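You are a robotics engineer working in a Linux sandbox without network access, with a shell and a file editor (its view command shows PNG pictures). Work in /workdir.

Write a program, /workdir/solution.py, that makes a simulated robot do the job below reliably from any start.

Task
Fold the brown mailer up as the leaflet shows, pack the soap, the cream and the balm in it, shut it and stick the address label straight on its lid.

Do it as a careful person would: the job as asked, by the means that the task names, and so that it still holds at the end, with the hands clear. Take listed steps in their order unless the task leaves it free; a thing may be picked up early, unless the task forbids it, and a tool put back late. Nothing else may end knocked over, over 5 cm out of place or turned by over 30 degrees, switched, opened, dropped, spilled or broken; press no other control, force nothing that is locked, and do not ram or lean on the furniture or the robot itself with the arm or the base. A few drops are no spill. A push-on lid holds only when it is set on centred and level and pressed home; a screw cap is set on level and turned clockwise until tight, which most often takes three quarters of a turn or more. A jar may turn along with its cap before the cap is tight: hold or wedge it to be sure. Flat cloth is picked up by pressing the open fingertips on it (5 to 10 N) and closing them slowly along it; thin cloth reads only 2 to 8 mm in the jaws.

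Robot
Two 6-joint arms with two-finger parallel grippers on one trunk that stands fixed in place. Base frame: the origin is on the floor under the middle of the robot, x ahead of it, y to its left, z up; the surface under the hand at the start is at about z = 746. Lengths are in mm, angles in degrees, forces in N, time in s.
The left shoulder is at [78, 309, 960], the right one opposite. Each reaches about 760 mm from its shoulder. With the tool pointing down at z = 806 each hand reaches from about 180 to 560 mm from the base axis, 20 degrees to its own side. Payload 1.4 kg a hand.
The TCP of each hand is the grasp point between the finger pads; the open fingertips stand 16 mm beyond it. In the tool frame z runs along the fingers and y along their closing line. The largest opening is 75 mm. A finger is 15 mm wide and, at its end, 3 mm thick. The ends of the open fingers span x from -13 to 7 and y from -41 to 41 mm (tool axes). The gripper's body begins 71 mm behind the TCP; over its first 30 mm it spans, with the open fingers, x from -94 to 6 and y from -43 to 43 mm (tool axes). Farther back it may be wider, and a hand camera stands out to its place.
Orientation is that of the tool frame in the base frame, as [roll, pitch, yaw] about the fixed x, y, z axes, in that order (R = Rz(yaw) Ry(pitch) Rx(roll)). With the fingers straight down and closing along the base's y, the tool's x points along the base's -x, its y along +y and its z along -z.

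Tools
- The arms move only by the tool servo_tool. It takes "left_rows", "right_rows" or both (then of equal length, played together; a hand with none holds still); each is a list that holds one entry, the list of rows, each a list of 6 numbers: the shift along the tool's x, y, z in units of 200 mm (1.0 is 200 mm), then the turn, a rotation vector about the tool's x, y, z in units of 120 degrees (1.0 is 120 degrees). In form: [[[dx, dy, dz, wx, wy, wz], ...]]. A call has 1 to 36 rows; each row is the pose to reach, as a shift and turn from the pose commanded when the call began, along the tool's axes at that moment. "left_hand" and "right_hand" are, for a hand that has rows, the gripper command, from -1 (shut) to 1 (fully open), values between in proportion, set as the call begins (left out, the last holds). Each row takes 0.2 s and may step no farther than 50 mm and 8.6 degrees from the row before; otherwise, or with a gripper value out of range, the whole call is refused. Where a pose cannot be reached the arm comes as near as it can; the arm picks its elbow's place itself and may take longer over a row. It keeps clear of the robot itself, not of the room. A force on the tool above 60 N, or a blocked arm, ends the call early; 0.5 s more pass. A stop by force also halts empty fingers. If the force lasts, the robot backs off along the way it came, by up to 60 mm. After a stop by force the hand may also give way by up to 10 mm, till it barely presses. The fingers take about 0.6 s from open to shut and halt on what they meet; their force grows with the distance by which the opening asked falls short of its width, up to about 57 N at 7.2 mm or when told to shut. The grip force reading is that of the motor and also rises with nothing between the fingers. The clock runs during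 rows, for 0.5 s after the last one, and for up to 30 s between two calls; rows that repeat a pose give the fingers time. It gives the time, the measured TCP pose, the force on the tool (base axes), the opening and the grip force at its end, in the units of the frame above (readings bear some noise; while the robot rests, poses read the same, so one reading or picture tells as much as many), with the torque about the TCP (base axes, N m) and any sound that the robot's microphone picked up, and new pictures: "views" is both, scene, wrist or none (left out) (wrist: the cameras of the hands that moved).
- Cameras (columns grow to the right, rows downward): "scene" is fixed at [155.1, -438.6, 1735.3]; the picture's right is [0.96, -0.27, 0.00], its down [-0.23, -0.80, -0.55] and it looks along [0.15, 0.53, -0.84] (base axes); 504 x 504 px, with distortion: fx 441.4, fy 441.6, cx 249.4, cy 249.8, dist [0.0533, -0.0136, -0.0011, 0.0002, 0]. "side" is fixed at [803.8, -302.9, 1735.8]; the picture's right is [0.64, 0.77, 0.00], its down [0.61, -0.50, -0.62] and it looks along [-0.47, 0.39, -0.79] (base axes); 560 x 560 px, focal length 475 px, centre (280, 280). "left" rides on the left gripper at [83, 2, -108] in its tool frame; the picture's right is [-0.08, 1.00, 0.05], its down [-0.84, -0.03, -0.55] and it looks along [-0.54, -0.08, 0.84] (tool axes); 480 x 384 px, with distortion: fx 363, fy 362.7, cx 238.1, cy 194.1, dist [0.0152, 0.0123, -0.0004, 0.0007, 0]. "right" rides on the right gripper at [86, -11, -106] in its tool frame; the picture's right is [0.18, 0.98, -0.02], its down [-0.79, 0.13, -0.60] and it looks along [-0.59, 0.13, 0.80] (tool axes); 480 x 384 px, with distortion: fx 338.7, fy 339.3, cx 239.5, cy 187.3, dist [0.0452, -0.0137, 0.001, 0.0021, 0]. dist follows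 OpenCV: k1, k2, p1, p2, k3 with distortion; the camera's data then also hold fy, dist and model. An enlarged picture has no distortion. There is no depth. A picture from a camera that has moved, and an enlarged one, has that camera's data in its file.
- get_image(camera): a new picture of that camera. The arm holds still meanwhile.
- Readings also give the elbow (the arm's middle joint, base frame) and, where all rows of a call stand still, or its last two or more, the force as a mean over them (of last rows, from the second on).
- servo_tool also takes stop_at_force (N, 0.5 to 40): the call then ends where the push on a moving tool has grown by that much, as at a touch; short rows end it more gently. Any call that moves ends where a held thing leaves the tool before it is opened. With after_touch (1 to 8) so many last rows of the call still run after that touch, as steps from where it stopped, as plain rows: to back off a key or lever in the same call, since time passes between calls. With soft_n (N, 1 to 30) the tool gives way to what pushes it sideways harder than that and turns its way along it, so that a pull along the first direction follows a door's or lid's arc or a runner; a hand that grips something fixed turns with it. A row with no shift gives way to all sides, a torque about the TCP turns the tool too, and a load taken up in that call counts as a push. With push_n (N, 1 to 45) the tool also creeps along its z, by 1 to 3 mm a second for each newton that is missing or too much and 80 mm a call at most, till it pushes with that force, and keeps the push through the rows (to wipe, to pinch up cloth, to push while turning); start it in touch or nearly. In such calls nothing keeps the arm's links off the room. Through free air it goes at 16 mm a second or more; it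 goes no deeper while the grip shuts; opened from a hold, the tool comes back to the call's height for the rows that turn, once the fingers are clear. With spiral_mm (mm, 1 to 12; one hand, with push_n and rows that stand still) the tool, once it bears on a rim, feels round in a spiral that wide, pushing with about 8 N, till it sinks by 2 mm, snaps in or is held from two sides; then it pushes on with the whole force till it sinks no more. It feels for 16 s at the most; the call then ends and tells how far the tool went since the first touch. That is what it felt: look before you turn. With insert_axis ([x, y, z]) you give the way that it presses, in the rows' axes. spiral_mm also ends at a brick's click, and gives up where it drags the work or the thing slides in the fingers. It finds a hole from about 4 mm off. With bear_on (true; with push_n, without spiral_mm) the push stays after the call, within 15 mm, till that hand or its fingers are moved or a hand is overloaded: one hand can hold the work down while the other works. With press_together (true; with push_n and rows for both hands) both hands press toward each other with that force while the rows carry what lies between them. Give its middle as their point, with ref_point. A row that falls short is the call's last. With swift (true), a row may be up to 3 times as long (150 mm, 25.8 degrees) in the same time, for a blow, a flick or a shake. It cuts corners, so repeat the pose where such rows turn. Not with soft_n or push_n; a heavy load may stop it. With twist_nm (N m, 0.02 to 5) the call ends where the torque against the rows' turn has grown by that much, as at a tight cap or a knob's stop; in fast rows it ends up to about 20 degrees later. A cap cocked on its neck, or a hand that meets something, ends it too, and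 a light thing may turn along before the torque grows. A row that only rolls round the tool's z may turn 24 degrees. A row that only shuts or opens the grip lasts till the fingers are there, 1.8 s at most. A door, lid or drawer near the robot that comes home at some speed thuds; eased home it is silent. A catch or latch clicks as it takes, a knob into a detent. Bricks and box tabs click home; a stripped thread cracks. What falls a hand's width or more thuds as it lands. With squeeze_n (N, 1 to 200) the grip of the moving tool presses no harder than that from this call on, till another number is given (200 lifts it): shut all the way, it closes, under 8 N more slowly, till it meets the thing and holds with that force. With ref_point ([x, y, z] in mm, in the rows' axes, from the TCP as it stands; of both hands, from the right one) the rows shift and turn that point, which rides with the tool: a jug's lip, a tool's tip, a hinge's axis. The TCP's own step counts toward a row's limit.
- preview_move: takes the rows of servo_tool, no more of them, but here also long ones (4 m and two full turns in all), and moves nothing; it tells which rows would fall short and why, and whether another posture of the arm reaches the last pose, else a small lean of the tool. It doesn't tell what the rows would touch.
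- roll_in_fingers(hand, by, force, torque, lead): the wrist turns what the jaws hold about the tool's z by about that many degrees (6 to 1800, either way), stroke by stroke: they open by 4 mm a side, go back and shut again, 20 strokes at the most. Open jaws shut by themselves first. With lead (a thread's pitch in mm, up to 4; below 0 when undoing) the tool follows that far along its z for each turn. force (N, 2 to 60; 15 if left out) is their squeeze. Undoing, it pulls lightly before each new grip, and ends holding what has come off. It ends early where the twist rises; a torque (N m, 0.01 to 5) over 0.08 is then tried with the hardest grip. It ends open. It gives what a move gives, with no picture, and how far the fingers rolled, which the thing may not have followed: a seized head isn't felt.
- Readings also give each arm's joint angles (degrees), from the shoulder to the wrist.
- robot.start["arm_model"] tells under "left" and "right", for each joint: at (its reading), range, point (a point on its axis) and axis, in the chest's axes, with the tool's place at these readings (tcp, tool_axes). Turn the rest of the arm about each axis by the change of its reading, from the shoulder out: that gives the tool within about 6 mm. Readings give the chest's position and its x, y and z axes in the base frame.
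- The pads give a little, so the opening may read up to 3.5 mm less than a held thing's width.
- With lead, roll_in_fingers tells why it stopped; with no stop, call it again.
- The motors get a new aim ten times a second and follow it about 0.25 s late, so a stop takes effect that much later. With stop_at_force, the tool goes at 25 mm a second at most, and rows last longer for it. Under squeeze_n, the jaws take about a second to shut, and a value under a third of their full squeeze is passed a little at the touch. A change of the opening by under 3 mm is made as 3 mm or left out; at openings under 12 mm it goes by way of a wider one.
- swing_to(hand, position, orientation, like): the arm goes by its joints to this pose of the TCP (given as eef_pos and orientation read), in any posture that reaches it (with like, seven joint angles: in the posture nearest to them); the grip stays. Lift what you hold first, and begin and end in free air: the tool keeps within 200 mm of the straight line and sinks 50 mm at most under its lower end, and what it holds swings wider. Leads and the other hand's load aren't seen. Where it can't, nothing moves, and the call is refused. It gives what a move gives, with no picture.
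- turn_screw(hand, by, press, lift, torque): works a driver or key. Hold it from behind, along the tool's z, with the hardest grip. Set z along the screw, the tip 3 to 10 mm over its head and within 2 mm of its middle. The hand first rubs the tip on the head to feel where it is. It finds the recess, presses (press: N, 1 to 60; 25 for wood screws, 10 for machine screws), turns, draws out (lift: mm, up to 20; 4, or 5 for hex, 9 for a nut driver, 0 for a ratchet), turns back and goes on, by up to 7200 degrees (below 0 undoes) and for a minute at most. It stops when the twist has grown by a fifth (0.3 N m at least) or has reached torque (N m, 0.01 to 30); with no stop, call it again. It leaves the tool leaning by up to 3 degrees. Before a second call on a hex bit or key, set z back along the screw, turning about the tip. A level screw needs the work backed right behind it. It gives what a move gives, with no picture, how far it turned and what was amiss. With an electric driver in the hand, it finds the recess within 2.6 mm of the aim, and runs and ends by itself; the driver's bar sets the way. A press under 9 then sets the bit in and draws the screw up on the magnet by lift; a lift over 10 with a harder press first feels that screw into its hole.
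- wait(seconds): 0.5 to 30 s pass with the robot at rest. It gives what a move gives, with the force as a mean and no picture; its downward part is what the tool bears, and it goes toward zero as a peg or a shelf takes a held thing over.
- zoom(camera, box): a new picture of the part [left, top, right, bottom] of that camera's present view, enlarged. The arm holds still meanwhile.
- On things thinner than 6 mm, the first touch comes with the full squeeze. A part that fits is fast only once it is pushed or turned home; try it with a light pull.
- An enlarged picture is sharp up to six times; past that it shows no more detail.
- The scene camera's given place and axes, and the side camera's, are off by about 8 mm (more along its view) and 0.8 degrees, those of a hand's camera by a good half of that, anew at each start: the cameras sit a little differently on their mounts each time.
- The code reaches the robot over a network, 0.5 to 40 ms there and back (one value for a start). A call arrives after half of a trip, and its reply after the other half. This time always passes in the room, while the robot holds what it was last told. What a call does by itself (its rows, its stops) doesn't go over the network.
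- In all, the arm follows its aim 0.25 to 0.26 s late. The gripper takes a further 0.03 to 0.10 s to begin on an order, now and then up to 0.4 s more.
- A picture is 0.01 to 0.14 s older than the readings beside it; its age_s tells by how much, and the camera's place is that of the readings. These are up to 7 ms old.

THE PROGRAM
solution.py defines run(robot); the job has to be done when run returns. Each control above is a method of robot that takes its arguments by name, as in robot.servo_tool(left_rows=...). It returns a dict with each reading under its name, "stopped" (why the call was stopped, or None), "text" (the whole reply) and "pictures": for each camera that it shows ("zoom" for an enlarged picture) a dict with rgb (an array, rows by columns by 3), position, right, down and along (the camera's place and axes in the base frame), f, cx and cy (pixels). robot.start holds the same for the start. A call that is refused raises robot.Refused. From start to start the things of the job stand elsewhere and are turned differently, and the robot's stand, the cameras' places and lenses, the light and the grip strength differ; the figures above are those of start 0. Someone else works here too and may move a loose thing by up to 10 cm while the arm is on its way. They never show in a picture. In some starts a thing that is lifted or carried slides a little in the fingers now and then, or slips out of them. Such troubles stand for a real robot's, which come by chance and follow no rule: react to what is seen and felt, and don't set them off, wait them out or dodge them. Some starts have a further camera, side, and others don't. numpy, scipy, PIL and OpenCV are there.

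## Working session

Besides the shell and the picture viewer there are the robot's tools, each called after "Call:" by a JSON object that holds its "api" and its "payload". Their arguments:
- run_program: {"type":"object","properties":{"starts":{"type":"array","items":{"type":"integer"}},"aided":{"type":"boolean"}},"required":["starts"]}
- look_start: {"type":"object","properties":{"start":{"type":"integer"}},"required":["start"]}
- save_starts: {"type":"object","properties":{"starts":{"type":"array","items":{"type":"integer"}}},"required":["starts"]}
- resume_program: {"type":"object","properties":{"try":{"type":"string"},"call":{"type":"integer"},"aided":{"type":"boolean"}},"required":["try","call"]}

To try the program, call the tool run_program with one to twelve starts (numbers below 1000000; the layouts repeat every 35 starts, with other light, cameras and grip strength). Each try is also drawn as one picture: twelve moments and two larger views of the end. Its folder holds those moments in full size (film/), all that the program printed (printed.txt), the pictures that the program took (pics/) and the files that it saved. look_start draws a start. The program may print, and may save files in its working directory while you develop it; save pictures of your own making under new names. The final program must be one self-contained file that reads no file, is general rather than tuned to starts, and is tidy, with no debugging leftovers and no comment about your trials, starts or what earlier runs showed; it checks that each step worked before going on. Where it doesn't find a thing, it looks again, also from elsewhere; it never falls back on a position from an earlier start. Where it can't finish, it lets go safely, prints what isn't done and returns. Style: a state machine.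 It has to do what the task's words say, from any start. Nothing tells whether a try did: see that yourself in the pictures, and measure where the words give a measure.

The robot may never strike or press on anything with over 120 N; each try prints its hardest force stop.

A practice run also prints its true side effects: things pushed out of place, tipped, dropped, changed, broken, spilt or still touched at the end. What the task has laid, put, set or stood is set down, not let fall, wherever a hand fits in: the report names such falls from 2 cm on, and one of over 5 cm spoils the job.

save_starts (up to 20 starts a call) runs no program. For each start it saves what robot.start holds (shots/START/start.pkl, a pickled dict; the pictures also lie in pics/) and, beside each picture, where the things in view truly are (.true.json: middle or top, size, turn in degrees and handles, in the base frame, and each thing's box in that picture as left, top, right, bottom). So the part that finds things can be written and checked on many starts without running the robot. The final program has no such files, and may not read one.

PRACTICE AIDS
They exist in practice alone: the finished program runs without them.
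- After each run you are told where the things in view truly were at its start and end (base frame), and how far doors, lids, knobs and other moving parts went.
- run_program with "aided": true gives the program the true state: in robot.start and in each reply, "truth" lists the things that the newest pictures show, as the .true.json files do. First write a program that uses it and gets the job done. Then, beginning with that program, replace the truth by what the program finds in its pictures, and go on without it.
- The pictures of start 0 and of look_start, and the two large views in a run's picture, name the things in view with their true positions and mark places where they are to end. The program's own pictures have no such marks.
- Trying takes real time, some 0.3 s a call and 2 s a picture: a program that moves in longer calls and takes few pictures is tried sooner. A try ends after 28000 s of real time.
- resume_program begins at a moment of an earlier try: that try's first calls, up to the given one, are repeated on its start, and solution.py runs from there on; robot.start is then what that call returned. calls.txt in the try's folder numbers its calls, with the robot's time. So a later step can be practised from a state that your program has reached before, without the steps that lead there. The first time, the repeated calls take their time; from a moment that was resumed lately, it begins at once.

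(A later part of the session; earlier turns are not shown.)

```bash
cd /workdir && python3 - <<'E'
import sys; sys.path.insert(0,'tools')
from ed import *
sub('k_lid','angle, 52)','angle, 40)',0)
sub('k_lid','[(abs(b - 62) / 40, (b,)) for b in range(46, 75, 4)]','[(abs(b - 70) / 60, (b,)) for b in range(54, 87, 4)]')
E
export OMP_NUM_THREADS=1; tools/bm part 082_start190/ck_438.pkl 15 60 | cut -c1-150 | head -12;  time tools/mm 21 22 23 24 25 26 27 28 29 30 31 32; grep -h "choose left (.., *)" /tmp/mm_2?.txt /tmp/mm_3[012].txt | grep "([5-8].,)" | sed 's/.*choose//' | grep -v "\[0\.\]\|\[0\..\]" | sort | uniq -c; grep -h "choose left (-\?1, " /tmp/mm_2?.txt /tmp/mm_3[012].txt | sed 's/.*choose//' | sort | uniq -c
```

```text
[438 0s] == CHECKPOINT lid TRUE 
[439 3s] choose right (45,) [0. 0.]
[439 3s] choose left (78,) [0.6 0.4]
[443 16s] q[ 32  38  63  54  51 -49] margin 34 plate 246 table 159 mate 64 tuck 11 boxes [38, 252, 467, 309, 292, 305]
[444 18s] q[ 32  35  70  49  52 -49] margin 39 plate 231 table 159 mate 53 tuck 13 boxes [38, 253, 475, 304, 286, 299]
[445 18s] q[ 33  33  75  46  52 -48] margin 42 plate 220 table 159 mate 45 tuck 15 boxes [38, 253, 478, 298, 280, 292]
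[446 19s] q[ 33  33  77  43  52 -48] margin 45 plate 214 table 159 mate 42 tuck 15 boxes [38, 253, 477, 293, 275, 287]
[447 20s] q[ 33  33  80  40  52 -48] margin 48 plate 209 table 159 mate 38 lid 14 boxes [38, 253, 477, 290, 271, 282]
[449 22s] search left 3 [12. 12.] [0 0]
[450 28s] plan left ['74/66/126', '69/55/126'] [0.  0.3]
[452 35s] q[ 34  31  86  36  53 -47] margin 51 plate 193 table 157 mate 55 lid 10 boxes [38, 253, 488, 285, 266, 279]
[455 35s] look [0. 0. 0.] 90%/3  lid 20(99) tuck 100(99)   0s
 lid : q[ 32 34 67 56 55 -49] margin 32 plate 231 table 162 mate 69 tuck 12 boxes [37, 225, 196, 196, 216, 267]
 lid : q[ 33 31 74 51 56 -48] margin 37 plate 216 table 162 mate 56 tuck 14 boxes [37, 225, 205, 197, 216, 259]
 lid : q[ 34 30 79 47 56 -48] margin 41 plate 204 table 162 mate 48 tuck 16 boxes [37, 225, 210, 197, 217, 250]
 lid : q[ 34 30 81 45 56 -48] margin 43 plate 198 table 162 mate 44 tuck 16 boxes [37, 225, 211, 197, 217, 243]
 lid : q[ 34 30 84 42 56 -47] margin 46 plate 192 table 162 mate 40 lid 14 boxes [37, 225, 209, 197, 217, 236]
 lid : q[ 35 28 90 38 57 -46] margin 50 plate 177 table 158 mate 54 lid 10 boxes [37, 225, 215, 197, 217, 230]
 lid : q[ 39 20 104 25 62 -45] margin 60 plate 155 table 148 mate 67 lid 2 boxes [37, 226, 253, 198, 218, 230]
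 lid : q[ 41 17 113 14 68 -46] margin 62 plate 137 table 135 mate 72 lid 2 boxes [37, 227, 275, 199, 218, 228]
 lid : q[ 44 14 121 3 73 -46] margin 54 plate 118 table 121 mate 76 lid 3 boxes [37, 228, 288, 199, 214, 225]
 lid : q[ 46 14 127 -7 78 -48] margin 48 plate 104 table 107 mate 78 lid 4 boxes [37, 228, 292, 200, 209, 222]
 lid : q[ 48 14 132 -15 81 -49] margin 43 plate 92 table 97 mate 77 lid 5 boxes [37, 228, 293, 200, 206, 219]
 lid : q[ 50 15 136 -23 85 -51] margin 39 plate 75 table 87 mate 79 lid 5 boxes [37, 229, 297, 201, 202, 218]
 lid : q[ 52 18 140 -33 89 -53] margin 35 plate 59 table 77 mate 79 lid 5 boxes [37, 229, 300, 201, 199, 216]
 lid : q[ 53 18 142 -35 91 -52] margin 33 plate 41 table 67 mate 83 lid 8 boxes [37, 229, 306, 202, 197, 217]
 lid : q[ 52 17 139 -27 86 -49] margin 36 plate 49 table 68 mate 82 lid 10 boxes [37, 229, 307, 201, 198, 216]
 lid : q[ 49 16 134 -16 80 -46] margin 41 plate 63 table 72 mate 81 lid 13 boxes [37, 229, 309, 201, 198, 214]
 lid : q[ 46 18 127 -4 71 -43] margin 48 plate 77 table 75 mate 79 lid 16 boxes [37, 228, 305, 200, 199, 210]
21 [ 0.9 385. -50. ] -> rub 
 wing right : q[ 19 27 109 12 33 -53] margin 31 plate 202 table 91 mate 112 lid 1 boxes [37, 112, 162, 27, 20, 513]
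 lid : q[ 32 34 67 56 55 -49] margin 32 plate 231 table 162 mate 69 tuck 12 boxes [37, 114, 196, 180, 173, 485]
 lid : q[ 33 31 74 51 56 -48] margin 37 plate 216 table 162 mate 56 tuck 14 boxes [37, 114, 205, 171, 164, 480]
 lid : q[ 34 30 79 47 56 -48] margin 41 plate 204 table 162 mate 48 tuck 16 boxes [37, 114, 210, 161, 153, 474]
 lid : q[ 34 30 81 45 56 -48] margin 43 plate 198 table 162 mate 44 tuck 16 boxes [37, 114, 211, 152, 144, 470]
 lid : q[ 34 30 84 42 56 -47] margin 46 plate 193 table 162 mate 40 lid 14 boxes [37, 114, 209, 145, 135, 467]
 lid : q[ 35 28 90 38 57 -46] margin 50 plate 177 table 158 mate 54 lid 10 boxes [37, 115, 215, 136, 126, 462]
 lid : q[ 39 21 103 25 62 -45] margin 60 plate 155 table 148 mate 67 lid 2 boxes [37, 115, 253, 131, 119, 458]
 lid : q[ 41 17 113 14 68 -46] margin 62 plate 137 table 135 mate 72 lid 2 boxes [37, 116, 275, 124, 112, 454]
 lid : q[ 44 14 121 3 73 -47] margin 54 plate 118 table 121 mate 76 lid 3 boxes [37, 116, 288, 117, 103, 450]
 lid : q[ 46 14 127 -7 78 -48] margin 48 plate 105 table 107 mate 78 lid 4 boxes [37, 116, 292, 109, 96, 447]
 lid : q[ 48 14 132 -15 81 -49] margin 43 plate 92 table 97 mate 77 lid 5 boxes [37, 117, 293, 104, 90, 443]
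 lid : q[ 50 15 136 -23 85 -51] margin 39 plate 75 table 87 mate 79 lid 5 boxes [37, 117, 297, 100, 86, 437]
 lid : q[ 52 18 140 -33 89 -53] margin 35 plate 59 table 77 mate 79 lid 5 boxes [37, 117, 300, 96, 83, 432]
 lid : q[ 53 18 142 -35 91 -52] margin 33 plate 41 table 67 mate 83 lid 8 boxes [37, 118, 306, 96, 85, 428]
 lid : q[ 52 17 139 -27 86 -49] margin 36 plate 49 table 68 mate 82 lid 10 boxes [37, 117, 307, 96, 85, 431]
 lid : q[ 49 16 134 -16 80 -46] margin 41 plate 63 table 72 mate 81 lid 13 boxes [37, 117, 309, 96, 85, 435]
 lid : q[ 46 18 127 -4 71 -43] margin 48 plate 78 table 75 mate 79 lid 16 boxes [37, 116, 305, 95, 82, 439]
22 [ 18.7 385. 80. ] -> rub 
 wing right : q[ 19 29 106 14 33 -54] margin 31 plate 214 table 91 mate 113 lid 1 boxes [37, 150, 245, 55, 66, 448]
 lid : q[ 32 37 62 58 55 -50] margin 30 plate 242 table 162 mate 69 tuck 12 boxes [37, 153, 281, 199, 203, 423]
 lid : q[ 32 34 70 53 55 -49] margin 35 plate 227 table 162 mate 58 tuck 14 boxes [37, 153, 288, 191, 196, 421]
 lid : q[ 33 33 75 49 56 -49] margin 39 plate 215 table 162 mate 49 tuck 16 boxes [37, 153, 288, 182, 189, 418]
 lid : q[ 33 32 77 47 56 -49] margin 41 plate 209 table 162 mate 46 tuck 16 boxes [37, 153, 286, 175, 182, 414]
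 lid : q[ 33 32 80 44 56 -48] margin 44 plate 204 table 162 mate 42 lid 14 boxes [37, 153, 285, 169, 176, 411]
 lid : q[ 34 30 86 40 56 -47] margin 48 plate 189 table 158 mate 71 lid 10 boxes [37, 153, 293, 163, 173, 412]
 lid : q[ 37 23 101 26 62 -47] margin 60 plate 166 table 148 mate 81 lid 2 boxes [37, 154, 333, 165, 178, 416]
 lid : q[ 40 18 110 15 67 -47] margin 65 plate 148 table 135 mate 84 lid 2 boxes [37, 155, 361, 164, 180, 417]
 lid : q[ 43 16 119 4 72 -48] margin 56 plate 129 table 121 mate 86 lid 3 boxes [37, 155, 375, 163, 181, 416]
 lid : q[ 45 15 125 -6 77 -49] margin 50 plate 116 table 107 mate 83 lid 4 boxes [37, 156, 378, 161, 180, 415]
 lid : q[ 46 16 130 -14 80 -50] margin 45 plate 103 table 97 mate 80 lid 5 boxes [37, 156, 379, 159, 179, 414]
 lid : q[ 48 17 134 -23 84 -52] margin 41 plate 86 table 87 mate 80 lid 5 boxes [37, 156, 383, 160, 180, 414]
 lid : q[ 50 19 138 -32 88 -54] margin 37 plate 70 table 77 mate 79 lid 5 boxes [37, 157, 386, 161, 182, 414]
 lid : q[ 52 19 140 -34 89 -53] margin 35 plate 52 table 67 mate 83 lid 8 boxes [37, 157, 392, 166, 188, 415]
 lid : q[ 50 18 137 -26 85 -50] margin 38 plate 60 table 68 mate 82 lid 10 boxes [37, 157, 394, 166, 188, 414]
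 lid : q[ 48 18 132 -15 79 -47] margin 43 plate 74 table 72 mate 81 lid 13 boxes [37, 156, 396, 165, 186, 413]
 lid : q[ 44 20 125 -3 70 -44] margin 50 plate 89 table 75 mate 79 lid 16 boxes [37, 155, 391, 161, 182, 411]
23 [ 11.2 445. 35. ] -> rub 
 lid : q[ 32 34 67 56 55 -49] margin 32 plate 231 table 162 mate 69 tuck 12 boxes [37, 259, 196, 231, 249, 286]
 lid : q[ 33 31 74 51 56 -49] margin 37 plate 216 table 162 mate 56 tuck 14 boxes [37, 259, 205, 232, 249, 277]
 lid : q[ 34 30 79 47 56 -48] margin 41 plate 204 table 162 mate 48 tuck 16 boxes [37, 259, 210, 232, 249, 268]
 lid : q[ 34 30 81 45 56 -48] margin 43 plate 198 table 162 mate 44 tuck 16 boxes [37, 260, 211, 232, 249, 261]
 lid : q[ 34 30 84 42 56 -48] margin 46 plate 192 table 162 mate 40 lid 14 boxes [37, 260, 209, 232, 249, 255]
 lid : q[ 35 28 90 38 57 -46] margin 50 plate 177 table 158 mate 54 lid 10 boxes [37, 260, 215, 232, 250, 247]
 lid : q[ 39 20 104 25 62 -46] margin 60 plate 155 table 148 mate 67 lid 2 boxes [37, 261, 253, 233, 251, 244]
 lid : q[ 41 17 113 14 68 -46] margin 62 plate 137 table 135 mate 72 lid 2 boxes [37, 261, 275, 234, 251, 241]
 lid : q[ 44 14 121 3 73 -47] margin 54 plate 118 table 121 mate 76 lid 3 boxes [37, 262, 288, 235, 248, 235]
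 lid : q[ 46 14 127 -7 78 -48] margin 48 plate 104 table 107 mate 78 lid 4 boxes [37, 262, 292, 235, 243, 229]
 lid : q[ 48 14 132 -15 81 -49] margin 43 plate 92 table 97 mate 77 lid 5 boxes [37, 263, 293, 236, 240, 225]
 lid : q[ 50 15 136 -23 85 -51] margin 39 plate 75 table 87 mate 79 lid 5 boxes [37, 263, 297, 236, 237, 222]
 lid : q[ 52 18 140 -33 89 -53] margin 35 plate 59 table 77 mate 79 lid 5 boxes [37, 264, 300, 237, 235, 219]
 lid : q[ 53 18 142 -35 91 -52] margin 33 plate 41 table 67 mate 83 lid 8 boxes [37, 264, 306, 237, 234, 218]
 lid : q[ 52 17 139 -27 86 -49] margin 36 plate 49 table 68 mate 82 lid 10 boxes [37, 264, 307, 237, 234, 219]
 lid : q[ 49 16 134 -16 80 -46] margin 41 plate 63 table 72 mate 81 lid 13 boxes [37, 263, 309, 236, 235, 220]
 lid : q[ 46 18 127 -4 71 -43] margin 48 plate 77 table 75 mate 79 lid 16 boxes [37, 262, 305, 235, 234, 219]
24 [ 0.4 385. -60. ] -> rub 
 wing right : q[ 19 27 109 12 33 -53] margin 31 plate 202 table 91 mate 112 lid 1 boxes [37, 123, 162, 33, 23, 421]
 lid : q[ 32 34 67 56 55 -49] margin 32 plate 231 table 162 mate 69 tuck 12 boxes [37, 126, 196, 184, 176, 400]
 lid : q[ 33 31 74 51 56 -48] margin 37 plate 216 table 162 mate 56 tuck 14 boxes [37, 126, 205, 175, 167, 393]
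 lid : q[ 34 30 79 47 56 -48] margin 41 plate 204 table 162 mate 48 tuck 16 boxes [37, 126, 210, 166, 157, 387]
 lid : q[ 34 30 81 45 56 -48] margin 43 plate 198 table 162 mate 44 tuck 16 boxes [37, 126, 211, 158, 148, 383]
 lid : q[ 34 30 84 42 56 -47] margin 46 plate 193 table 162 mate 40 lid 14 boxes [37, 127, 209, 151, 141, 379]
 lid : q[ 35 28 90 38 57 -46] margin 50 plate 177 table 158 mate 54 lid 10 boxes [37, 127, 215, 144, 133, 374]
 lid : q[ 39 21 103 25 62 -45] margin 60 plate 155 table 148 mate 67 lid 2 boxes [37, 127, 253, 142, 130, 373]
 lid : q[ 41 17 113 14 68 -46] margin 62 plate 137 table 135 mate 72 lid 2 boxes [37, 128, 275, 138, 124, 371]
 lid : q[ 44 14 121 3 73 -46] margin 54 plate 118 table 121 mate 76 lid 3 boxes [37, 128, 288, 134, 118, 368]
 lid : q[ 46 14 127 -7 78 -48] margin 48 plate 105 table 107 mate 78 lid 4 boxes [37, 129, 292, 128, 112, 364]
 lid : q[ 48 14 132 -15 81 -49] margin 43 plate 92 table 97 mate 77 lid 5 boxes [37, 129, 293, 125, 107, 362]
 lid : q[ 50 15 136 -23 85 -51] margin 39 plate 75 table 87 mate 79 lid 5 boxes [37, 129, 297, 122, 104, 360]
 lid : q[ 52 18 140 -33 89 -53] margin 35 plate 59 table 77 mate 79 lid 5 boxes [37, 130, 300, 120, 101, 358]
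 lid : q[ 53 18 142 -35 91 -52] margin 33 plate 41 table 67 mate 83 lid 8 boxes [37, 130, 306, 121, 102, 358]
 lid : q[ 52 17 139 -27 86 -49] margin 36 plate 49 table 68 mate 82 lid 10 boxes [37, 130, 307, 121, 102, 358]
 lid : q[ 49 16 134 -16 80 -46] margin 41 plate 63 table 72 mate 81 lid 13 boxes [37, 129, 309, 121, 102, 359]
 lid : q[ 46 18 127 -4 71 -43] margin 48 plate 78 table 75 mate 79 lid 16 boxes [37, 129, 305, 119, 100, 357]
25 [ 17.7 385. 80. ] -> rub 
 wing right : q[ 19 27 109 12 33 -53] margin 31 plate 202 table 91 mate 112 lid 1 boxes [37, 135, 185, 55, 39, 372]
 lid : q[ 33 34 67 56 55 -49] margin 32 plate 231 table 162 mate 69 tuck 12 boxes [37, 138, 219, 199, 190, 357]
 lid : q[ 33 31 74 51 56 -48] margin 37 plate 216 table 162 mate 56 tuck 14 boxes [37, 138, 228, 191, 181, 351]
 lid : q[ 34 30 79 47 56 -48] margin 41 plate 204 table 162 mate 48 tuck 16 boxes [37, 139, 233, 182, 171, 343]
 lid : q[ 34 30 81 45 56 -48] margin 43 plate 198 table 162 mate 44 tuck 16 boxes [37, 139, 231, 174, 162, 338]
 lid : q[ 34 30 84 42 56 -47] margin 46 plate 193 table 162 mate 40 lid 14 boxes [37, 139, 229, 167, 155, 333]
 lid : q[ 35 28 90 38 57 -46] margin 50 plate 178 table 158 mate 54 lid 10 boxes [37, 139, 236, 160, 146, 326]
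 lid : q[ 39 21 103 25 62 -45] margin 60 plate 155 table 148 mate 67 lid 2 boxes [37, 140, 275, 155, 141, 324]
 lid : q[ 41 17 113 14 68 -46] margin 62 plate 137 table 135 mate 72 lid 2 boxes [37, 140, 299, 149, 134, 322]
 lid : q[ 44 14 121 3 73 -46] margin 54 plate 118 table 121 mate 76 lid 3 boxes [37, 141, 312, 142, 127, 319]
 lid : q[ 46 14 127 -7 78 -48] margin 48 plate 105 table 107 mate 78 lid 4 boxes [37, 141, 315, 136, 120, 316]
 lid : q[ 48 14 132 -15 81 -49] margin 43 plate 92 table 97 mate 77 lid 5 boxes [37, 141, 317, 132, 115, 313]
 lid : q[ 50 15 136 -23 85 -51] margin 39 plate 76 table 87 mate 79 lid 5 boxes [37, 142, 320, 128, 112, 311]
 lid : q[ 52 18 140 -33 89 -53] margin 35 plate 59 table 77 mate 79 lid 5 boxes [37, 142, 324, 125, 110, 309]
 lid : q[ 54 18 142 -35 91 -52] margin 33 plate 41 table 67 mate 83 lid 8 boxes [37, 142, 329, 125, 111, 311]
 lid : q[ 52 17 139 -27 86 -49] margin 36 plate 49 table 68 mate 82 lid 10 boxes [37, 142, 331, 125, 111, 310]
 lid : q[ 49 16 134 -16 80 -46] margin 41 plate 63 table 72 mate 81 lid 13 boxes [37, 142, 333, 125, 111, 308]
 lid : q[ 46 18 127 -4 71 -43] margin 48 plate 78 table 75 mate 79 lid 16 boxes [37, 141, 328, 124, 109, 306]
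26 [ 11. 395. 50.] -> rub 
 lid : q[ 32 34 67 56 55 -49] margin 32 plate 231 table 162 mate 69 tuck 12 boxes [37, 226, 246, 268, 256, 313]
 lid : q[ 33 31 74 51 56 -48] margin 37 plate 216 table 162 mate 56 tuck 14 boxes [37, 226, 255, 260, 249, 304]
 lid : q[ 34 30 79 47 56 -48] margin 41 plate 204 table 162 mate 48 tuck 16 boxes [37, 226, 258, 252, 241, 295]
 lid : q[ 34 30 81 45 56 -48] margin 43 plate 198 table 162 mate 44 tuck 16 boxes [37, 226, 255, 246, 235, 289]
 lid : q[ 34 30 84 42 56 -47] margin 46 plate 193 table 162 mate 40 lid 14 boxes [37, 226, 253, 240, 230, 283]
 lid : q[ 35 28 90 38 57 -46] margin 50 plate 177 table 158 mate 54 lid 10 boxes [37, 226, 261, 233, 224, 275]
 lid : q[ 39 21 103 25 62 -45] margin 60 plate 155 table 148 mate 67 lid 2 boxes [37, 227, 300, 229, 223, 267]
 lid : q[ 41 17 113 14 68 -46] margin 62 plate 137 table 135 mate 72 lid 2 boxes [37, 228, 326, 226, 221, 260]
 lid : q[ 44 14 121 3 73 -46] margin 54 plate 118 table 121 mate 76 lid 3 boxes [37, 228, 339, 222, 218, 253]
 lid : q[ 46 14 127 -7 78 -48] margin 48 plate 105 table 107 mate 78 lid 4 boxes [37, 229, 343, 219, 216, 247]
 lid : q[ 48 14 132 -15 81 -49] margin 43 plate 92 table 97 mate 77 lid 5 boxes [37, 229, 344, 217, 214, 243]
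 lid : q[ 50 15 136 -23 85 -51] margin 39 plate 75 table 87 mate 79 lid 5 boxes [37, 230, 348, 215, 214, 240]
 lid : q[ 52 18 140 -33 89 -53] margin 35 plate 59 table 77 mate 79 lid 5 boxes [37, 230, 351, 214, 213, 237]
 lid : q[ 53 18 142 -35 91 -52] margin 33 plate 41 table 67 mate 83 lid 8 boxes [37, 230, 356, 216, 216, 232]
 lid : q[ 52 17 139 -27 86 -49] margin 36 plate 49 table 68 mate 82 lid 10 boxes [37, 230, 358, 216, 216, 232]
 lid : q[ 49 16 134 -16 80 -46] margin 41 plate 63 table 72 mate 81 lid 13 boxes [37, 229, 360, 216, 215, 232]
 lid : q[ 46 18 127 -4 71 -43] margin 48 plate 78 table 75 mate 79 lid 16 boxes [37, 229, 355, 214, 213, 232]
27 [ 0.4 400. -40. ] -> rub 
 wing right : q[ 21 29 107 10 34 -50] margin 32 plate 208 table 91 mate 114 lid 1 boxes [37, 116, 251, 45, 31, 419]
 lid : q[ 34 38 61 57 56 -48] margin 31 plate 237 table 162 mate 67 tuck 12 boxes [37, 118, 283, 185, 176, 396]
 lid : q[ 35 35 68 52 56 -47] margin 36 plate 221 table 162 mate 53 tuck 14 boxes [37, 118, 292, 179, 169, 391]
 lid : q[ 35 34 74 48 57 -46] margin 40 plate 210 table 162 mate 45 tuck 16 boxes [37, 119, 293, 170, 160, 386]
 lid : q[ 36 33 76 46 57 -46] margin 42 plate 204 table 162 mate 41 tuck 16 boxes [37, 119, 290, 163, 152, 381]
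 lid : FAILURE the left hand cannot reach its next pose ['state_lid', 'shut_lid', 'swing', 'play', 'rows']
 lid : q[ 41 25 158 -77 128 10] margin 11 plate 41 table 25 mate 378 tuck -5 boxes [35, 492, 358, 326, 293, 267]
 lid : q[ 40 44 57 64 69 -47] margin 24 plate 200 table 162 mate 34 lid 17 boxes [37, 119, 287, 191, 179, 374]
 lid : q[ 40 44 57 64 69 -47] margin 24 plate 200 table 162 mate 34 lid 17 boxes [37, 119, 287, 191, 179, 374]
 lid : q[ 40 44 57 64 69 -47] margin 24 plate 200 table 162 mate 34 lid 17 boxes [37, 119, 287, 191, 179, 374]
 lid : q[ 40 44 57 64 69 -47] margin 24 plate 200 table 162 mate 34 lid 17 boxes [37, 119, 287, 191, 179, 374]
 lid : q[ 40 44 57 63 69 -46] margin 25 plate 200 table 162 mate 34 lid 15 boxes [37, 119, 288, 191, 179, 374]
 lid : q[ 41 41 65 58 69 -45] margin 30 plate 185 table 160 mate 69 lid 11 boxes [37, 120, 298, 188, 176, 372]
 lid : q[ 45 32 82 44 76 -43] margin 44 plate 163 table 151 mate 78 lid 3 boxes [37, 120, 340, 194, 181, 374]
 lid : q[ 48 27 94 33 81 -43] margin 55 plate 143 table 138 mate 83 lid 3 boxes [37, 121, 366, 196, 182, 373]
 lid : q[ 51 23 103 22 87 -43] margin 66 plate 124 table 123 mate 85 lid 4 boxes [37, 121, 378, 196, 180, 371]
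 lid : q[ 53 22 110 13 93 -43] margin 65 plate 110 table 110 mate 83 lid 5 boxes [37, 121, 380, 194, 178, 369]
 lid : q[ 55 22 115 5 97 -44] margin 60 plate 97 table 99 mate 80 lid 6 boxes [37, 122, 382, 193, 175, 368]
 lid : q[ 57 22 119 -3 101 -45] margin 56 plate 81 table 89 mate 80 lid 6 boxes [37, 122, 385, 194, 175, 367]
 lid : q[ 59 23 124 -11 106 -47] margin 51 plate 67 table 79 mate 79 lid 6 boxes [37, 122, 389, 194, 175, 367]
 lid : q[ 60 23 125 -13 107 -46] margin 50 plate 49 table 69 mate 83 lid 9 boxes [37, 122, 394, 199, 179, 368]
 lid : q[ 59 23 122 -6 102 -43] margin 53 plate 55 table 71 mate 82 lid 12 boxes [37, 122, 396, 198, 178, 367]
 lid : q[ 56 24 116 5 94 -41] margin 59 plate 68 table 74 mate 81 lid 15 boxes [37, 122, 398, 194, 175, 363]
 lid : q[ 52 26 109 16 85 -40] margin 66 plate 83 table 78 mate 79 lid 18 boxes [37, 121, 395, 187, 169, 355]
28 [ 29.8 435. 95. ] -> rub 
 lid : q[ 32 34 67 56 55 -49] margin 32 plate 231 table 162 mate 69 tuck 12 boxes [37, 311, 242, 298, 312, 307]
 lid : q[ 33 31 74 51 56 -48] margin 37 plate 216 table 162 mate 56 tuck 14 boxes [37, 311, 251, 298, 313, 302]
 lid : q[ 34 30 79 47 56 -48] margin 41 plate 204 table 162 mate 48 tuck 16 boxes [37, 311, 254, 298, 313, 296]
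 lid : q[ 34 30 81 45 56 -48] margin 43 plate 198 table 162 mate 44 tuck 16 boxes [37, 311, 251, 298, 313, 290]
 lid : q[ 34 30 84 42 56 -47] margin 46 plate 193 table 162 mate 40 lid 14 boxes [37, 311, 249, 298, 313, 286]
 lid : q[ 35 28 90 38 57 -46] margin 50 plate 178 table 158 mate 54 lid 10 boxes [37, 312, 257, 298, 311, 283]
 lid : q[ 39 21 103 25 62 -45] margin 60 plate 155 table 148 mate 67 lid 2 boxes [37, 312, 296, 299, 308, 285]
 lid : q[ 41 17 113 14 68 -46] margin 62 plate 137 table 135 mate 72 lid 2 boxes [37, 313, 322, 300, 304, 284]
 lid : q[ 44 14 121 3 73 -46] margin 54 plate 118 table 121 mate 76 lid 3 boxes [37, 314, 335, 301, 301, 282]
 lid : q[ 46 14 127 -7 78 -48] margin 48 plate 105 table 107 mate 78 lid 4 boxes [37, 314, 338, 302, 299, 279]
 lid : q[ 48 14 132 -15 81 -49] margin 43 plate 92 table 97 mate 77 lid 5 boxes [37, 315, 340, 302, 297, 277]
 lid : q[ 50 15 136 -23 85 -51] margin 39 plate 76 table 87 mate 79 lid 5 boxes [37, 315, 343, 303, 296, 275]
 lid : q[ 52 18 140 -33 89 -53] margin 35 plate 59 table 77 mate 79 lid 5 boxes [37, 315, 347, 303, 295, 274]
 lid : q[ 53 18 142 -35 91 -52] margin 33 plate 41 table 67 mate 83 lid 8 boxes [37, 316, 352, 304, 296, 275]
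 lid : q[ 52 17 139 -27 86 -49] margin 36 plate 49 table 68 mate 82 lid 10 boxes [37, 315, 354, 303, 296, 274]
 lid : q[ 49 16 134 -16 80 -46] margin 41 plate 63 table 72 mate 81 lid 13 boxes [37, 315, 356, 303, 295, 272]
 lid : q[ 46 18 127 -4 71 -43] margin 48 plate 78 table 75 mate 79 lid 16 boxes [37, 314, 351, 302, 294, 269]
29 [ 0. 400. -60.] -> rub 
 wing right : q[ 19 27 109 12 33 -53] margin 31 plate 202 table 91 mate 112 lid 1 boxes [37, 157, 181, 89, 70, 357]
 lid : q[ 32 34 67 56 55 -49] margin 32 plate 231 table 162 mate 69 tuck 12 boxes [37, 161, 215, 223, 211, 344]
 lid : q[ 33 31 74 51 56 -48] margin 37 plate 216 table 162 mate 56 tuck 14 boxes [37, 161, 225, 213, 200, 336]
 lid : q[ 34 30 79 47 56 -48] margin 41 plate 204 table 162 mate 48 tuck 16 boxes [37, 161, 229, 203, 190, 329]
 lid : q[ 34 30 81 45 56 -48] margin 43 plate 198 table 162 mate 44 tuck 16 boxes [37, 161, 228, 196, 182, 323]
 lid : q[ 34 30 84 42 56 -47] margin 46 plate 193 table 162 mate 40 lid 14 boxes [37, 161, 226, 189, 175, 318]
 lid : q[ 35 28 90 38 57 -46] margin 50 plate 178 table 158 mate 54 lid 10 boxes [37, 161, 233, 178, 164, 311]
 lid : q[ 39 21 103 25 62 -45] margin 60 plate 155 table 148 mate 67 lid 2 boxes [37, 162, 271, 169, 157, 305]
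 lid : q[ 41 17 113 14 68 -46] margin 62 plate 137 table 135 mate 72 lid 2 boxes [37, 163, 295, 161, 150, 299]
 lid : q[ 44 14 121 3 73 -46] margin 54 plate 118 table 121 mate 76 lid 3 boxes [37, 163, 308, 153, 144, 293]
 lid : q[ 46 14 127 -7 78 -48] margin 48 plate 105 table 107 mate 78 lid 4 boxes [37, 164, 311, 147, 139, 289]
 lid : q[ 48 14 132 -15 81 -49] margin 43 plate 92 table 97 mate 77 lid 5 boxes [37, 164, 313, 142, 135, 286]
 lid : q[ 50 15 136 -23 85 -51] margin 39 plate 76 table 87 mate 79 lid 5 boxes [37, 164, 316, 139, 132, 283]
 lid : q[ 52 18 140 -33 89 -53] margin 35 plate 60 table 77 mate 79 lid 5 boxes [37, 165, 320, 136, 130, 280]
 lid : q[ 53 18 142 -35 91 -52] margin 33 plate 41 table 67 mate 83 lid 8 boxes [37, 165, 325, 135, 132, 279]
 lid : q[ 52 17 139 -27 86 -49] margin 36 plate 49 table 68 mate 82 lid 10 boxes [37, 165, 327, 136, 132, 280]
 lid : q[ 49 16 134 -16 80 -46] margin 41 plate 63 table 72 mate 81 lid 13 boxes [37, 164, 329, 136, 131, 281]
 lid : q[ 46 18 127 -4 71 -43] margin 48 plate 78 table 75 mate 79 lid 16 boxes [37, 164, 324, 135, 129, 282]
30 [ 6.3 405. 20. ] -> rub 
 lid : q[ 32 34 67 56 55 -49] margin 32 plate 231 table 162 mate 69 tuck 12 boxes [37, 221, 198, 235, 248, 338]
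 lid : q[ 33 31 74 51 56 -48] margin 37 plate 216 table 162 mate 56 tuck 14 boxes [37, 221, 207, 235, 242, 331]
 lid : q[ 34 30 79 47 56 -48] margin 41 plate 204 table 162 mate 48 tuck 16 boxes [37, 221, 211, 235, 235, 323]
 lid : q[ 34 30 81 45 56 -48] margin 43 plate 198 table 162 mate 44 tuck 16 boxes [37, 221, 212, 235, 229, 318]
 lid : q[ 34 30 84 42 56 -47] margin 46 plate 193 table 162 mate 40 lid 14 boxes [37, 221, 210, 235, 224, 312]
 lid : q[ 35 28 90 38 57 -46] margin 50 plate 177 table 158 mate 54 lid 10 boxes [37, 222, 216, 235, 219, 306]
 lid : q[ 39 21 103 25 62 -45] margin 60 plate 155 table 148 mate 67 lid 2 boxes [37, 223, 254, 235, 217, 300]
 lid : q[ 41 17 113 14 68 -46] margin 62 plate 137 table 135 mate 72 lid 2 boxes [37, 223, 277, 233, 214, 294]
 lid : q[ 44 14 121 3 73 -46] margin 54 plate 118 table 121 mate 76 lid 3 boxes [37, 224, 290, 229, 210, 288]
 lid : q[ 46 14 127 -7 78 -48] margin 48 plate 105 table 107 mate 78 lid 4 boxes [37, 224, 293, 226, 207, 284]
 lid : q[ 48 14 132 -15 81 -49] margin 43 plate 92 table 97 mate 77 lid 5 boxes [37, 225, 294, 224, 204, 280]
 lid : q[ 50 15 136 -23 85 -51] margin 39 plate 75 table 87 mate 79 lid 5 boxes [37, 225, 298, 222, 202, 277]
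 lid : q[ 52 18 140 -33 89 -53] margin 35 plate 59 table 77 mate 79 lid 5 boxes [37, 225, 301, 221, 200, 275]
 lid : q[ 53 18 142 -35 91 -52] margin 33 plate 41 table 67 mate 83 lid 8 boxes [37, 226, 307, 222, 200, 273]
 lid : q[ 52 17 139 -27 86 -49] margin 36 plate 49 table 68 mate 82 lid 10 boxes [37, 225, 309, 222, 201, 274]
 lid : q[ 49 16 134 -16 80 -46] margin 41 plate 63 table 72 mate 81 lid 13 boxes [37, 225, 311, 222, 201, 275]
 lid : q[ 46 18 127 -4 71 -43] margin 48 plate 78 table 75 mate 79 lid 16 boxes [37, 224, 306, 221, 200, 276]
31 [ 0.9 385. -35. ] -> rub 
 lid : q[ 31 38 61 59 55 -51] margin 29 plate 245 table 162 mate 69 tuck 12 boxes [37, 250, 248, 278, 281, 355]
 lid : q[ 32 35 68 54 55 -50] margin 34 plate 230 table 162 mate 58 tuck 14 boxes [37, 251, 257, 272, 276, 349]
 lid : q[ 33 34 73 50 56 -49] margin 38 plate 219 table 162 mate 50 tuck 16 boxes [37, 251, 258, 265, 270, 342]
 lid : q[ 33 33 76 48 56 -49] margin 40 plate 213 table 162 mate 47 tuck 16 boxes [37, 251, 255, 260, 266, 337]
 lid : q[ 33 33 79 45 56 -49] margin 43 plate 207 table 162 mate 42 lid 14 boxes [37, 251, 254, 256, 262, 332]
 lid : q[ 34 31 85 40 56 -48] margin 48 plate 192 table 158 mate 71 lid 10 boxes [37, 251, 262, 252, 259, 327]
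 lid : q[ 37 23 100 26 62 -47] margin 60 plate 170 table 148 mate 81 lid 2 boxes [37, 252, 301, 252, 262, 323]
 lid : q[ 40 19 109 15 67 -47] margin 65 plate 151 table 135 mate 84 lid 2 boxes [37, 253, 328, 252, 263, 318]
 lid : q[ 42 17 118 4 72 -48] margin 57 plate 133 table 121 mate 86 lid 3 boxes [37, 253, 341, 251, 264, 314]
 lid : q[ 44 16 124 -6 76 -49] margin 51 plate 119 table 107 mate 83 lid 4 boxes [37, 254, 345, 249, 263, 310]
 lid : q[ 46 16 129 -14 80 -51] margin 46 plate 106 table 97 mate 80 lid 5 boxes [37, 254, 346, 248, 262, 306]
 lid : q[ 48 17 134 -23 84 -52] margin 41 plate 89 table 87 mate 80 lid 5 boxes [37, 254, 350, 248, 263, 304]
 lid : q[ 50 19 138 -32 87 -54] margin 37 plate 74 table 77 mate 79 lid 5 boxes [37, 255, 353, 249, 264, 302]
 lid : q[ 51 19 140 -34 89 -53] margin 35 plate 56 table 67 mate 83 lid 8 boxes [37, 255, 359, 252, 269, 303]
 lid : q[ 50 18 137 -26 85 -50] margin 38 plate 63 table 68 mate 82 lid 10 boxes [37, 255, 360, 252, 269, 304]
 lid : q[ 47 18 131 -15 78 -47] margin 44 plate 78 table 72 mate 81 lid 13 boxes [37, 254, 362, 251, 267, 304]
 lid : q[ 44 20 124 -3 70 -44] margin 51 plate 93 table 75 mate 79 lid 16 boxes [37, 254, 358, 249, 264, 301]
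32 [ 3.5 445. -60. ] -> rub 
      1  left (66,) [1.1 0.6]
      1  left (78,) [0.5 0.2]
      1  left (78,) [0.5 0.3]
      9  left (78,) [0.5 0.4]
      1  left (78,) [0.5 0.6]
      1  left (-1, 20, 0) [0. 0. 0.]
      1  left (-1, 20, 20, -22) [0.  0.  0.1]
      1  left (-1, 20, 20, -22) [0.  0.4 0.4]
      2  left (-1, 20, 20, -22) [0. 0. 0.]
      1  left (-1, 20, 20, -36) [0.  0.  0.1]
      6  left (-1, 20, 20, -36) [0. 0. 0.]
      1  left (-1, 20, 20, 22) [0. 0. 0.]
real	3m21.880s
user	6m15.142s
sys	0m10.191s
```

```bash
cd /workdir && python3 - <<'E'
import sys; sys.path.insert(0,'tools')
from ed import *
between('k_lid','CURL = ','\n\n\nclass Closer','''CURL = ((52, 0, 62), (64, 0, 62), (77, 0, 62), (88, 0, 62), (98, 0, 60))
SWING = ((100, 11, 58), (100, 20, 54), (101, 28, 47), (103, 35, 47), (106, 42, 47), (111, 48, 47), (115, 53, 47), (115, 58, 47),
         (115, 63, 47))''')
between('k_lid','            if clear is None:','            lag = apply','''            self.rig.play({hand: path, mate: [stop]}, {hand: opening},
                          {hand: pushes, mate: [-0.7 * max(p @ ahead, 0) * ahead for p in pushes]})
            self.place = shifted(origin, ((self.arms[mate].tip - apply(stop, TIP)) @ ahead) * ahead)
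            st(self, f"swing {tuck:.0f} {lid:.0f} {extra} {gap(origin, self.place)[0]:.1f}", hand)  # TRACE
''')
between('k_lid','    def hold_lid','    def brace','''    def hold_lid(self, hand):
        """Grip the folded wing, below the tuck's way."""
        def at(lean, away=0.0):
            return backed(self.on_wing(hand, lean, self.angles[hand + " wing"], 36), away)

        stages = [(lambda b, k=k: at(b, k), self.shape({"tuck": 98}), 26) for k in (0, 50)]
        self.take_wing(hand, at(*self.choose(hand, [(b / 200, (b,)) for b in range(54, 83, 4)], stages, skip=[hand + " wing"])))
        "MOCK" in globals() and note("wingq", why(self, hand, self.arms[hand].goal, self.shape({"tuck": 98}), 3, [hand + " wing"]).replace("q[", "["))  # TRACE

''')
sub('k_lid','held, clear = (None, self.brace(mate)) if tucked else (self.hold_lid(mate), None)','clear = self.brace(mate) if tucked else self.hold_lid(mate)')
sub('k_lid','seen = tuck in (100, 106) and','seen = step in (SWING[1], SWING[4]) and')
sub('k_lid','''                self.free_wing(mate)
''','''                self.free_wing(mate)
                self.place = origin
''')
sub('n_job','''    def box_place(self, room, yaw, low, high):
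        """A place for the box with this room to the feeder, between these bounds of y."""
        return placed(max(385, self.nearest - 45),''','''    def box_place(self, room, yaw, low, high, x=385):
        """A place for the box with this room to the feeder, between these bounds of y."""
        return placed(max(x, self.nearest - 45),''')
sub('n_job','self.box_place(210, 0, 25, 60)','self.box_place(210, 0, 25, 50, 402)')
E
export OMP_NUM_THREADS=1; time tools/mm 21 22 25 28 33 34 0 20; grep -h -B3 wingq /tmp/mm_{21,22,25,28,33,34,0,20}.txt | grep "wingq\|choose left" | cut -c1-140;  grep -h "label plan" /tmp/mm_{21,22,25,28,33,34,0,20}.txt
```

```text
21 [ 0.9 385. -50. ] -> rub 
 wing right : q[ 18 30 104 15 33 -54] margin 31 plate 219 table 91 mate 113 lid 1 boxes [37, 111, 145, 25, 19, 514]
22 [ 18.7 385. 80. ] -> rub 
 wing right : q[ 18 30 104 15 33 -54] margin 31 plate 219 table 91 mate 113 lid 1 boxes [37, 123, 145, 30, 21, 421]
25 [ 17.7 385. 80. ] -> rub 
 wing right : q[ 21 31 103 12 34 -51] margin 32 plate 219 table 91 mate 115 lid 1 boxes [37, 116, 239, 39, 26, 418]
28 [ 29.8 435. 95. ] -> rub 
 wing right : q[ 18 30 104 15 33 -54] margin 31 plate 219 table 91 mate 113 lid 1 boxes [37, 162, 228, 95, 75, 434]
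33 [ 6.8 430. 15. ] -> rub 
 wing right : q[ 18 30 104 15 33 -54] margin 31 plate 219 table 91 mate 113 lid 1 boxes [37, 119, 169, 28, 19, 400]
34 [ 20. 405. 90.] -> rub 
 wing right : q[ 18 30 104 15 33 -54] margin 31 plate 219 table 91 mate 113 lid 1 boxes [37, 120, 162, 52, 27, 503]
0 [ 15. 400. 70.] -> rub 
20 [ 13.2 385. 55. ] -> rub 
[320 624s] choose left (78,) [0.5 0.2]
[322 631s] wingq [ 41  26 152 -72 128  11] margin 16 plate 56 table 27 mate 369 tuck 10 boxes [37, 606, 245, 440, 419, 128]
[323 629s] choose left (78,) [0.5 0.2]
[325 636s] wingq [ 41  26 152 -72 128  11] margin 16 plate 56 table 27 mate 369 tuck 10 boxes [37, 468, 245, 306, 285, 273]
[319 617s] choose left (78,) [0.5 0.2]
[321 623s] wingq [ 41  26 152 -72 128  11] margin 16 plate 56 table 27 mate 369 tuck 10 boxes [37, 486, 245, 320, 298, 252]
[322 609s] choose left (78,) [0.5 0.4]
[324 615s] wingq [ 38  26 155 -75 125  10] margin 13 plate 56 table 27 mate 387 tuck 10 boxes [37, 492, 339, 327, 298, 274]
[321 621s] choose left (78,) [0.5 0.2]
[323 628s] wingq [ 41  26 152 -72 128  11] margin 16 plate 56 table 27 mate 369 tuck 10 boxes [37, 538, 331, 394, 372, 297]
[320 604s] choose left (78,) [0.5 0.2]
[322 611s] wingq [ 41  26 152 -72 128  11] margin 16 plate 56 table 27 mate 369 tuck 10 boxes [37, 480, 270, 307, 284, 248]
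[323 633s] choose left (78,) [0.5 0.2]
[325 639s] wingq [ 42  26 152 -72 128  11] margin 16 plate 56 table 27 mate 369 tuck 10 boxes [37, 481, 263, 315, 293, 258]
[322 630s] choose left (78,) [0.5 0.2]
[324 636s] wingq [ 42  26 152 -72 128  11] margin 16 plate 56 table 27 mate 369 tuck 10 boxes [37, 478, 245, 311, 290, 263]
[358 681s] label plan (1, 40) 40 40 30 4.49
[373 707s] label plan (1, 40) 40 40 0 1.69
[361 685s] label plan (1, 20) 45 55 0 0.56
[357 673s] label plan (1, 20) 40 55 0 1.18
[360 666s] label plan (-1, 10) 45 55 45 3.51
[377 693s] label plan (-1, 10) 45 55 0 0.56
[359 678s] label plan (1, 0) 60 55 0 0.43
[358 660s] label plan (-1, 0) 40 60 30 3.44
[373 689s] label plan (-1, 0) 40 60 0 0.64
[361 689s] label plan (1, 20) 40 55 0 0.78
[360 686s] label plan (1, 40) 40 40 30 4.55
[375 712s] label plan (1, 40) 40 40 0 1.75
real	2m8.994s
user	4m4.921s
sys	0m6.038s
```

```bash
cd /workdir && python3 - <<'E'
import sys; sys.path.insert(0,'tools')
from ed import *
sub('n_job','25, 50, 402','25, 55, 402')
s=open('src/k_lid.py').read(); open('src/k_lid.py','w').write('\n'.join(l for l in s.split('\n') if 'wingq' not in l))
E
sed -i "s/patience'\]=2/patience']=5/" exp/job.py; export OMP_NUM_THREADS=1; tools/mm 28 3; python3 tools/build.py exp/job.py; cp -r src src_089
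```

```text
 wing right : q[ 21 31 103 12 34 -51] margin 32 plate 219 table 91 mate 115 lid 1 boxes [37, 116, 239, 39, 26, 418]
28 [ 29.8 435. 95. ] -> rub 
 wing right : q[ 22 31 103 11 34 -49] margin 32 plate 219 table 91 mate 116 lid 1 boxes [37, 92, 150, 27, 20, 486]
3 [ 26.4 380. 95. ] -> rub 
```

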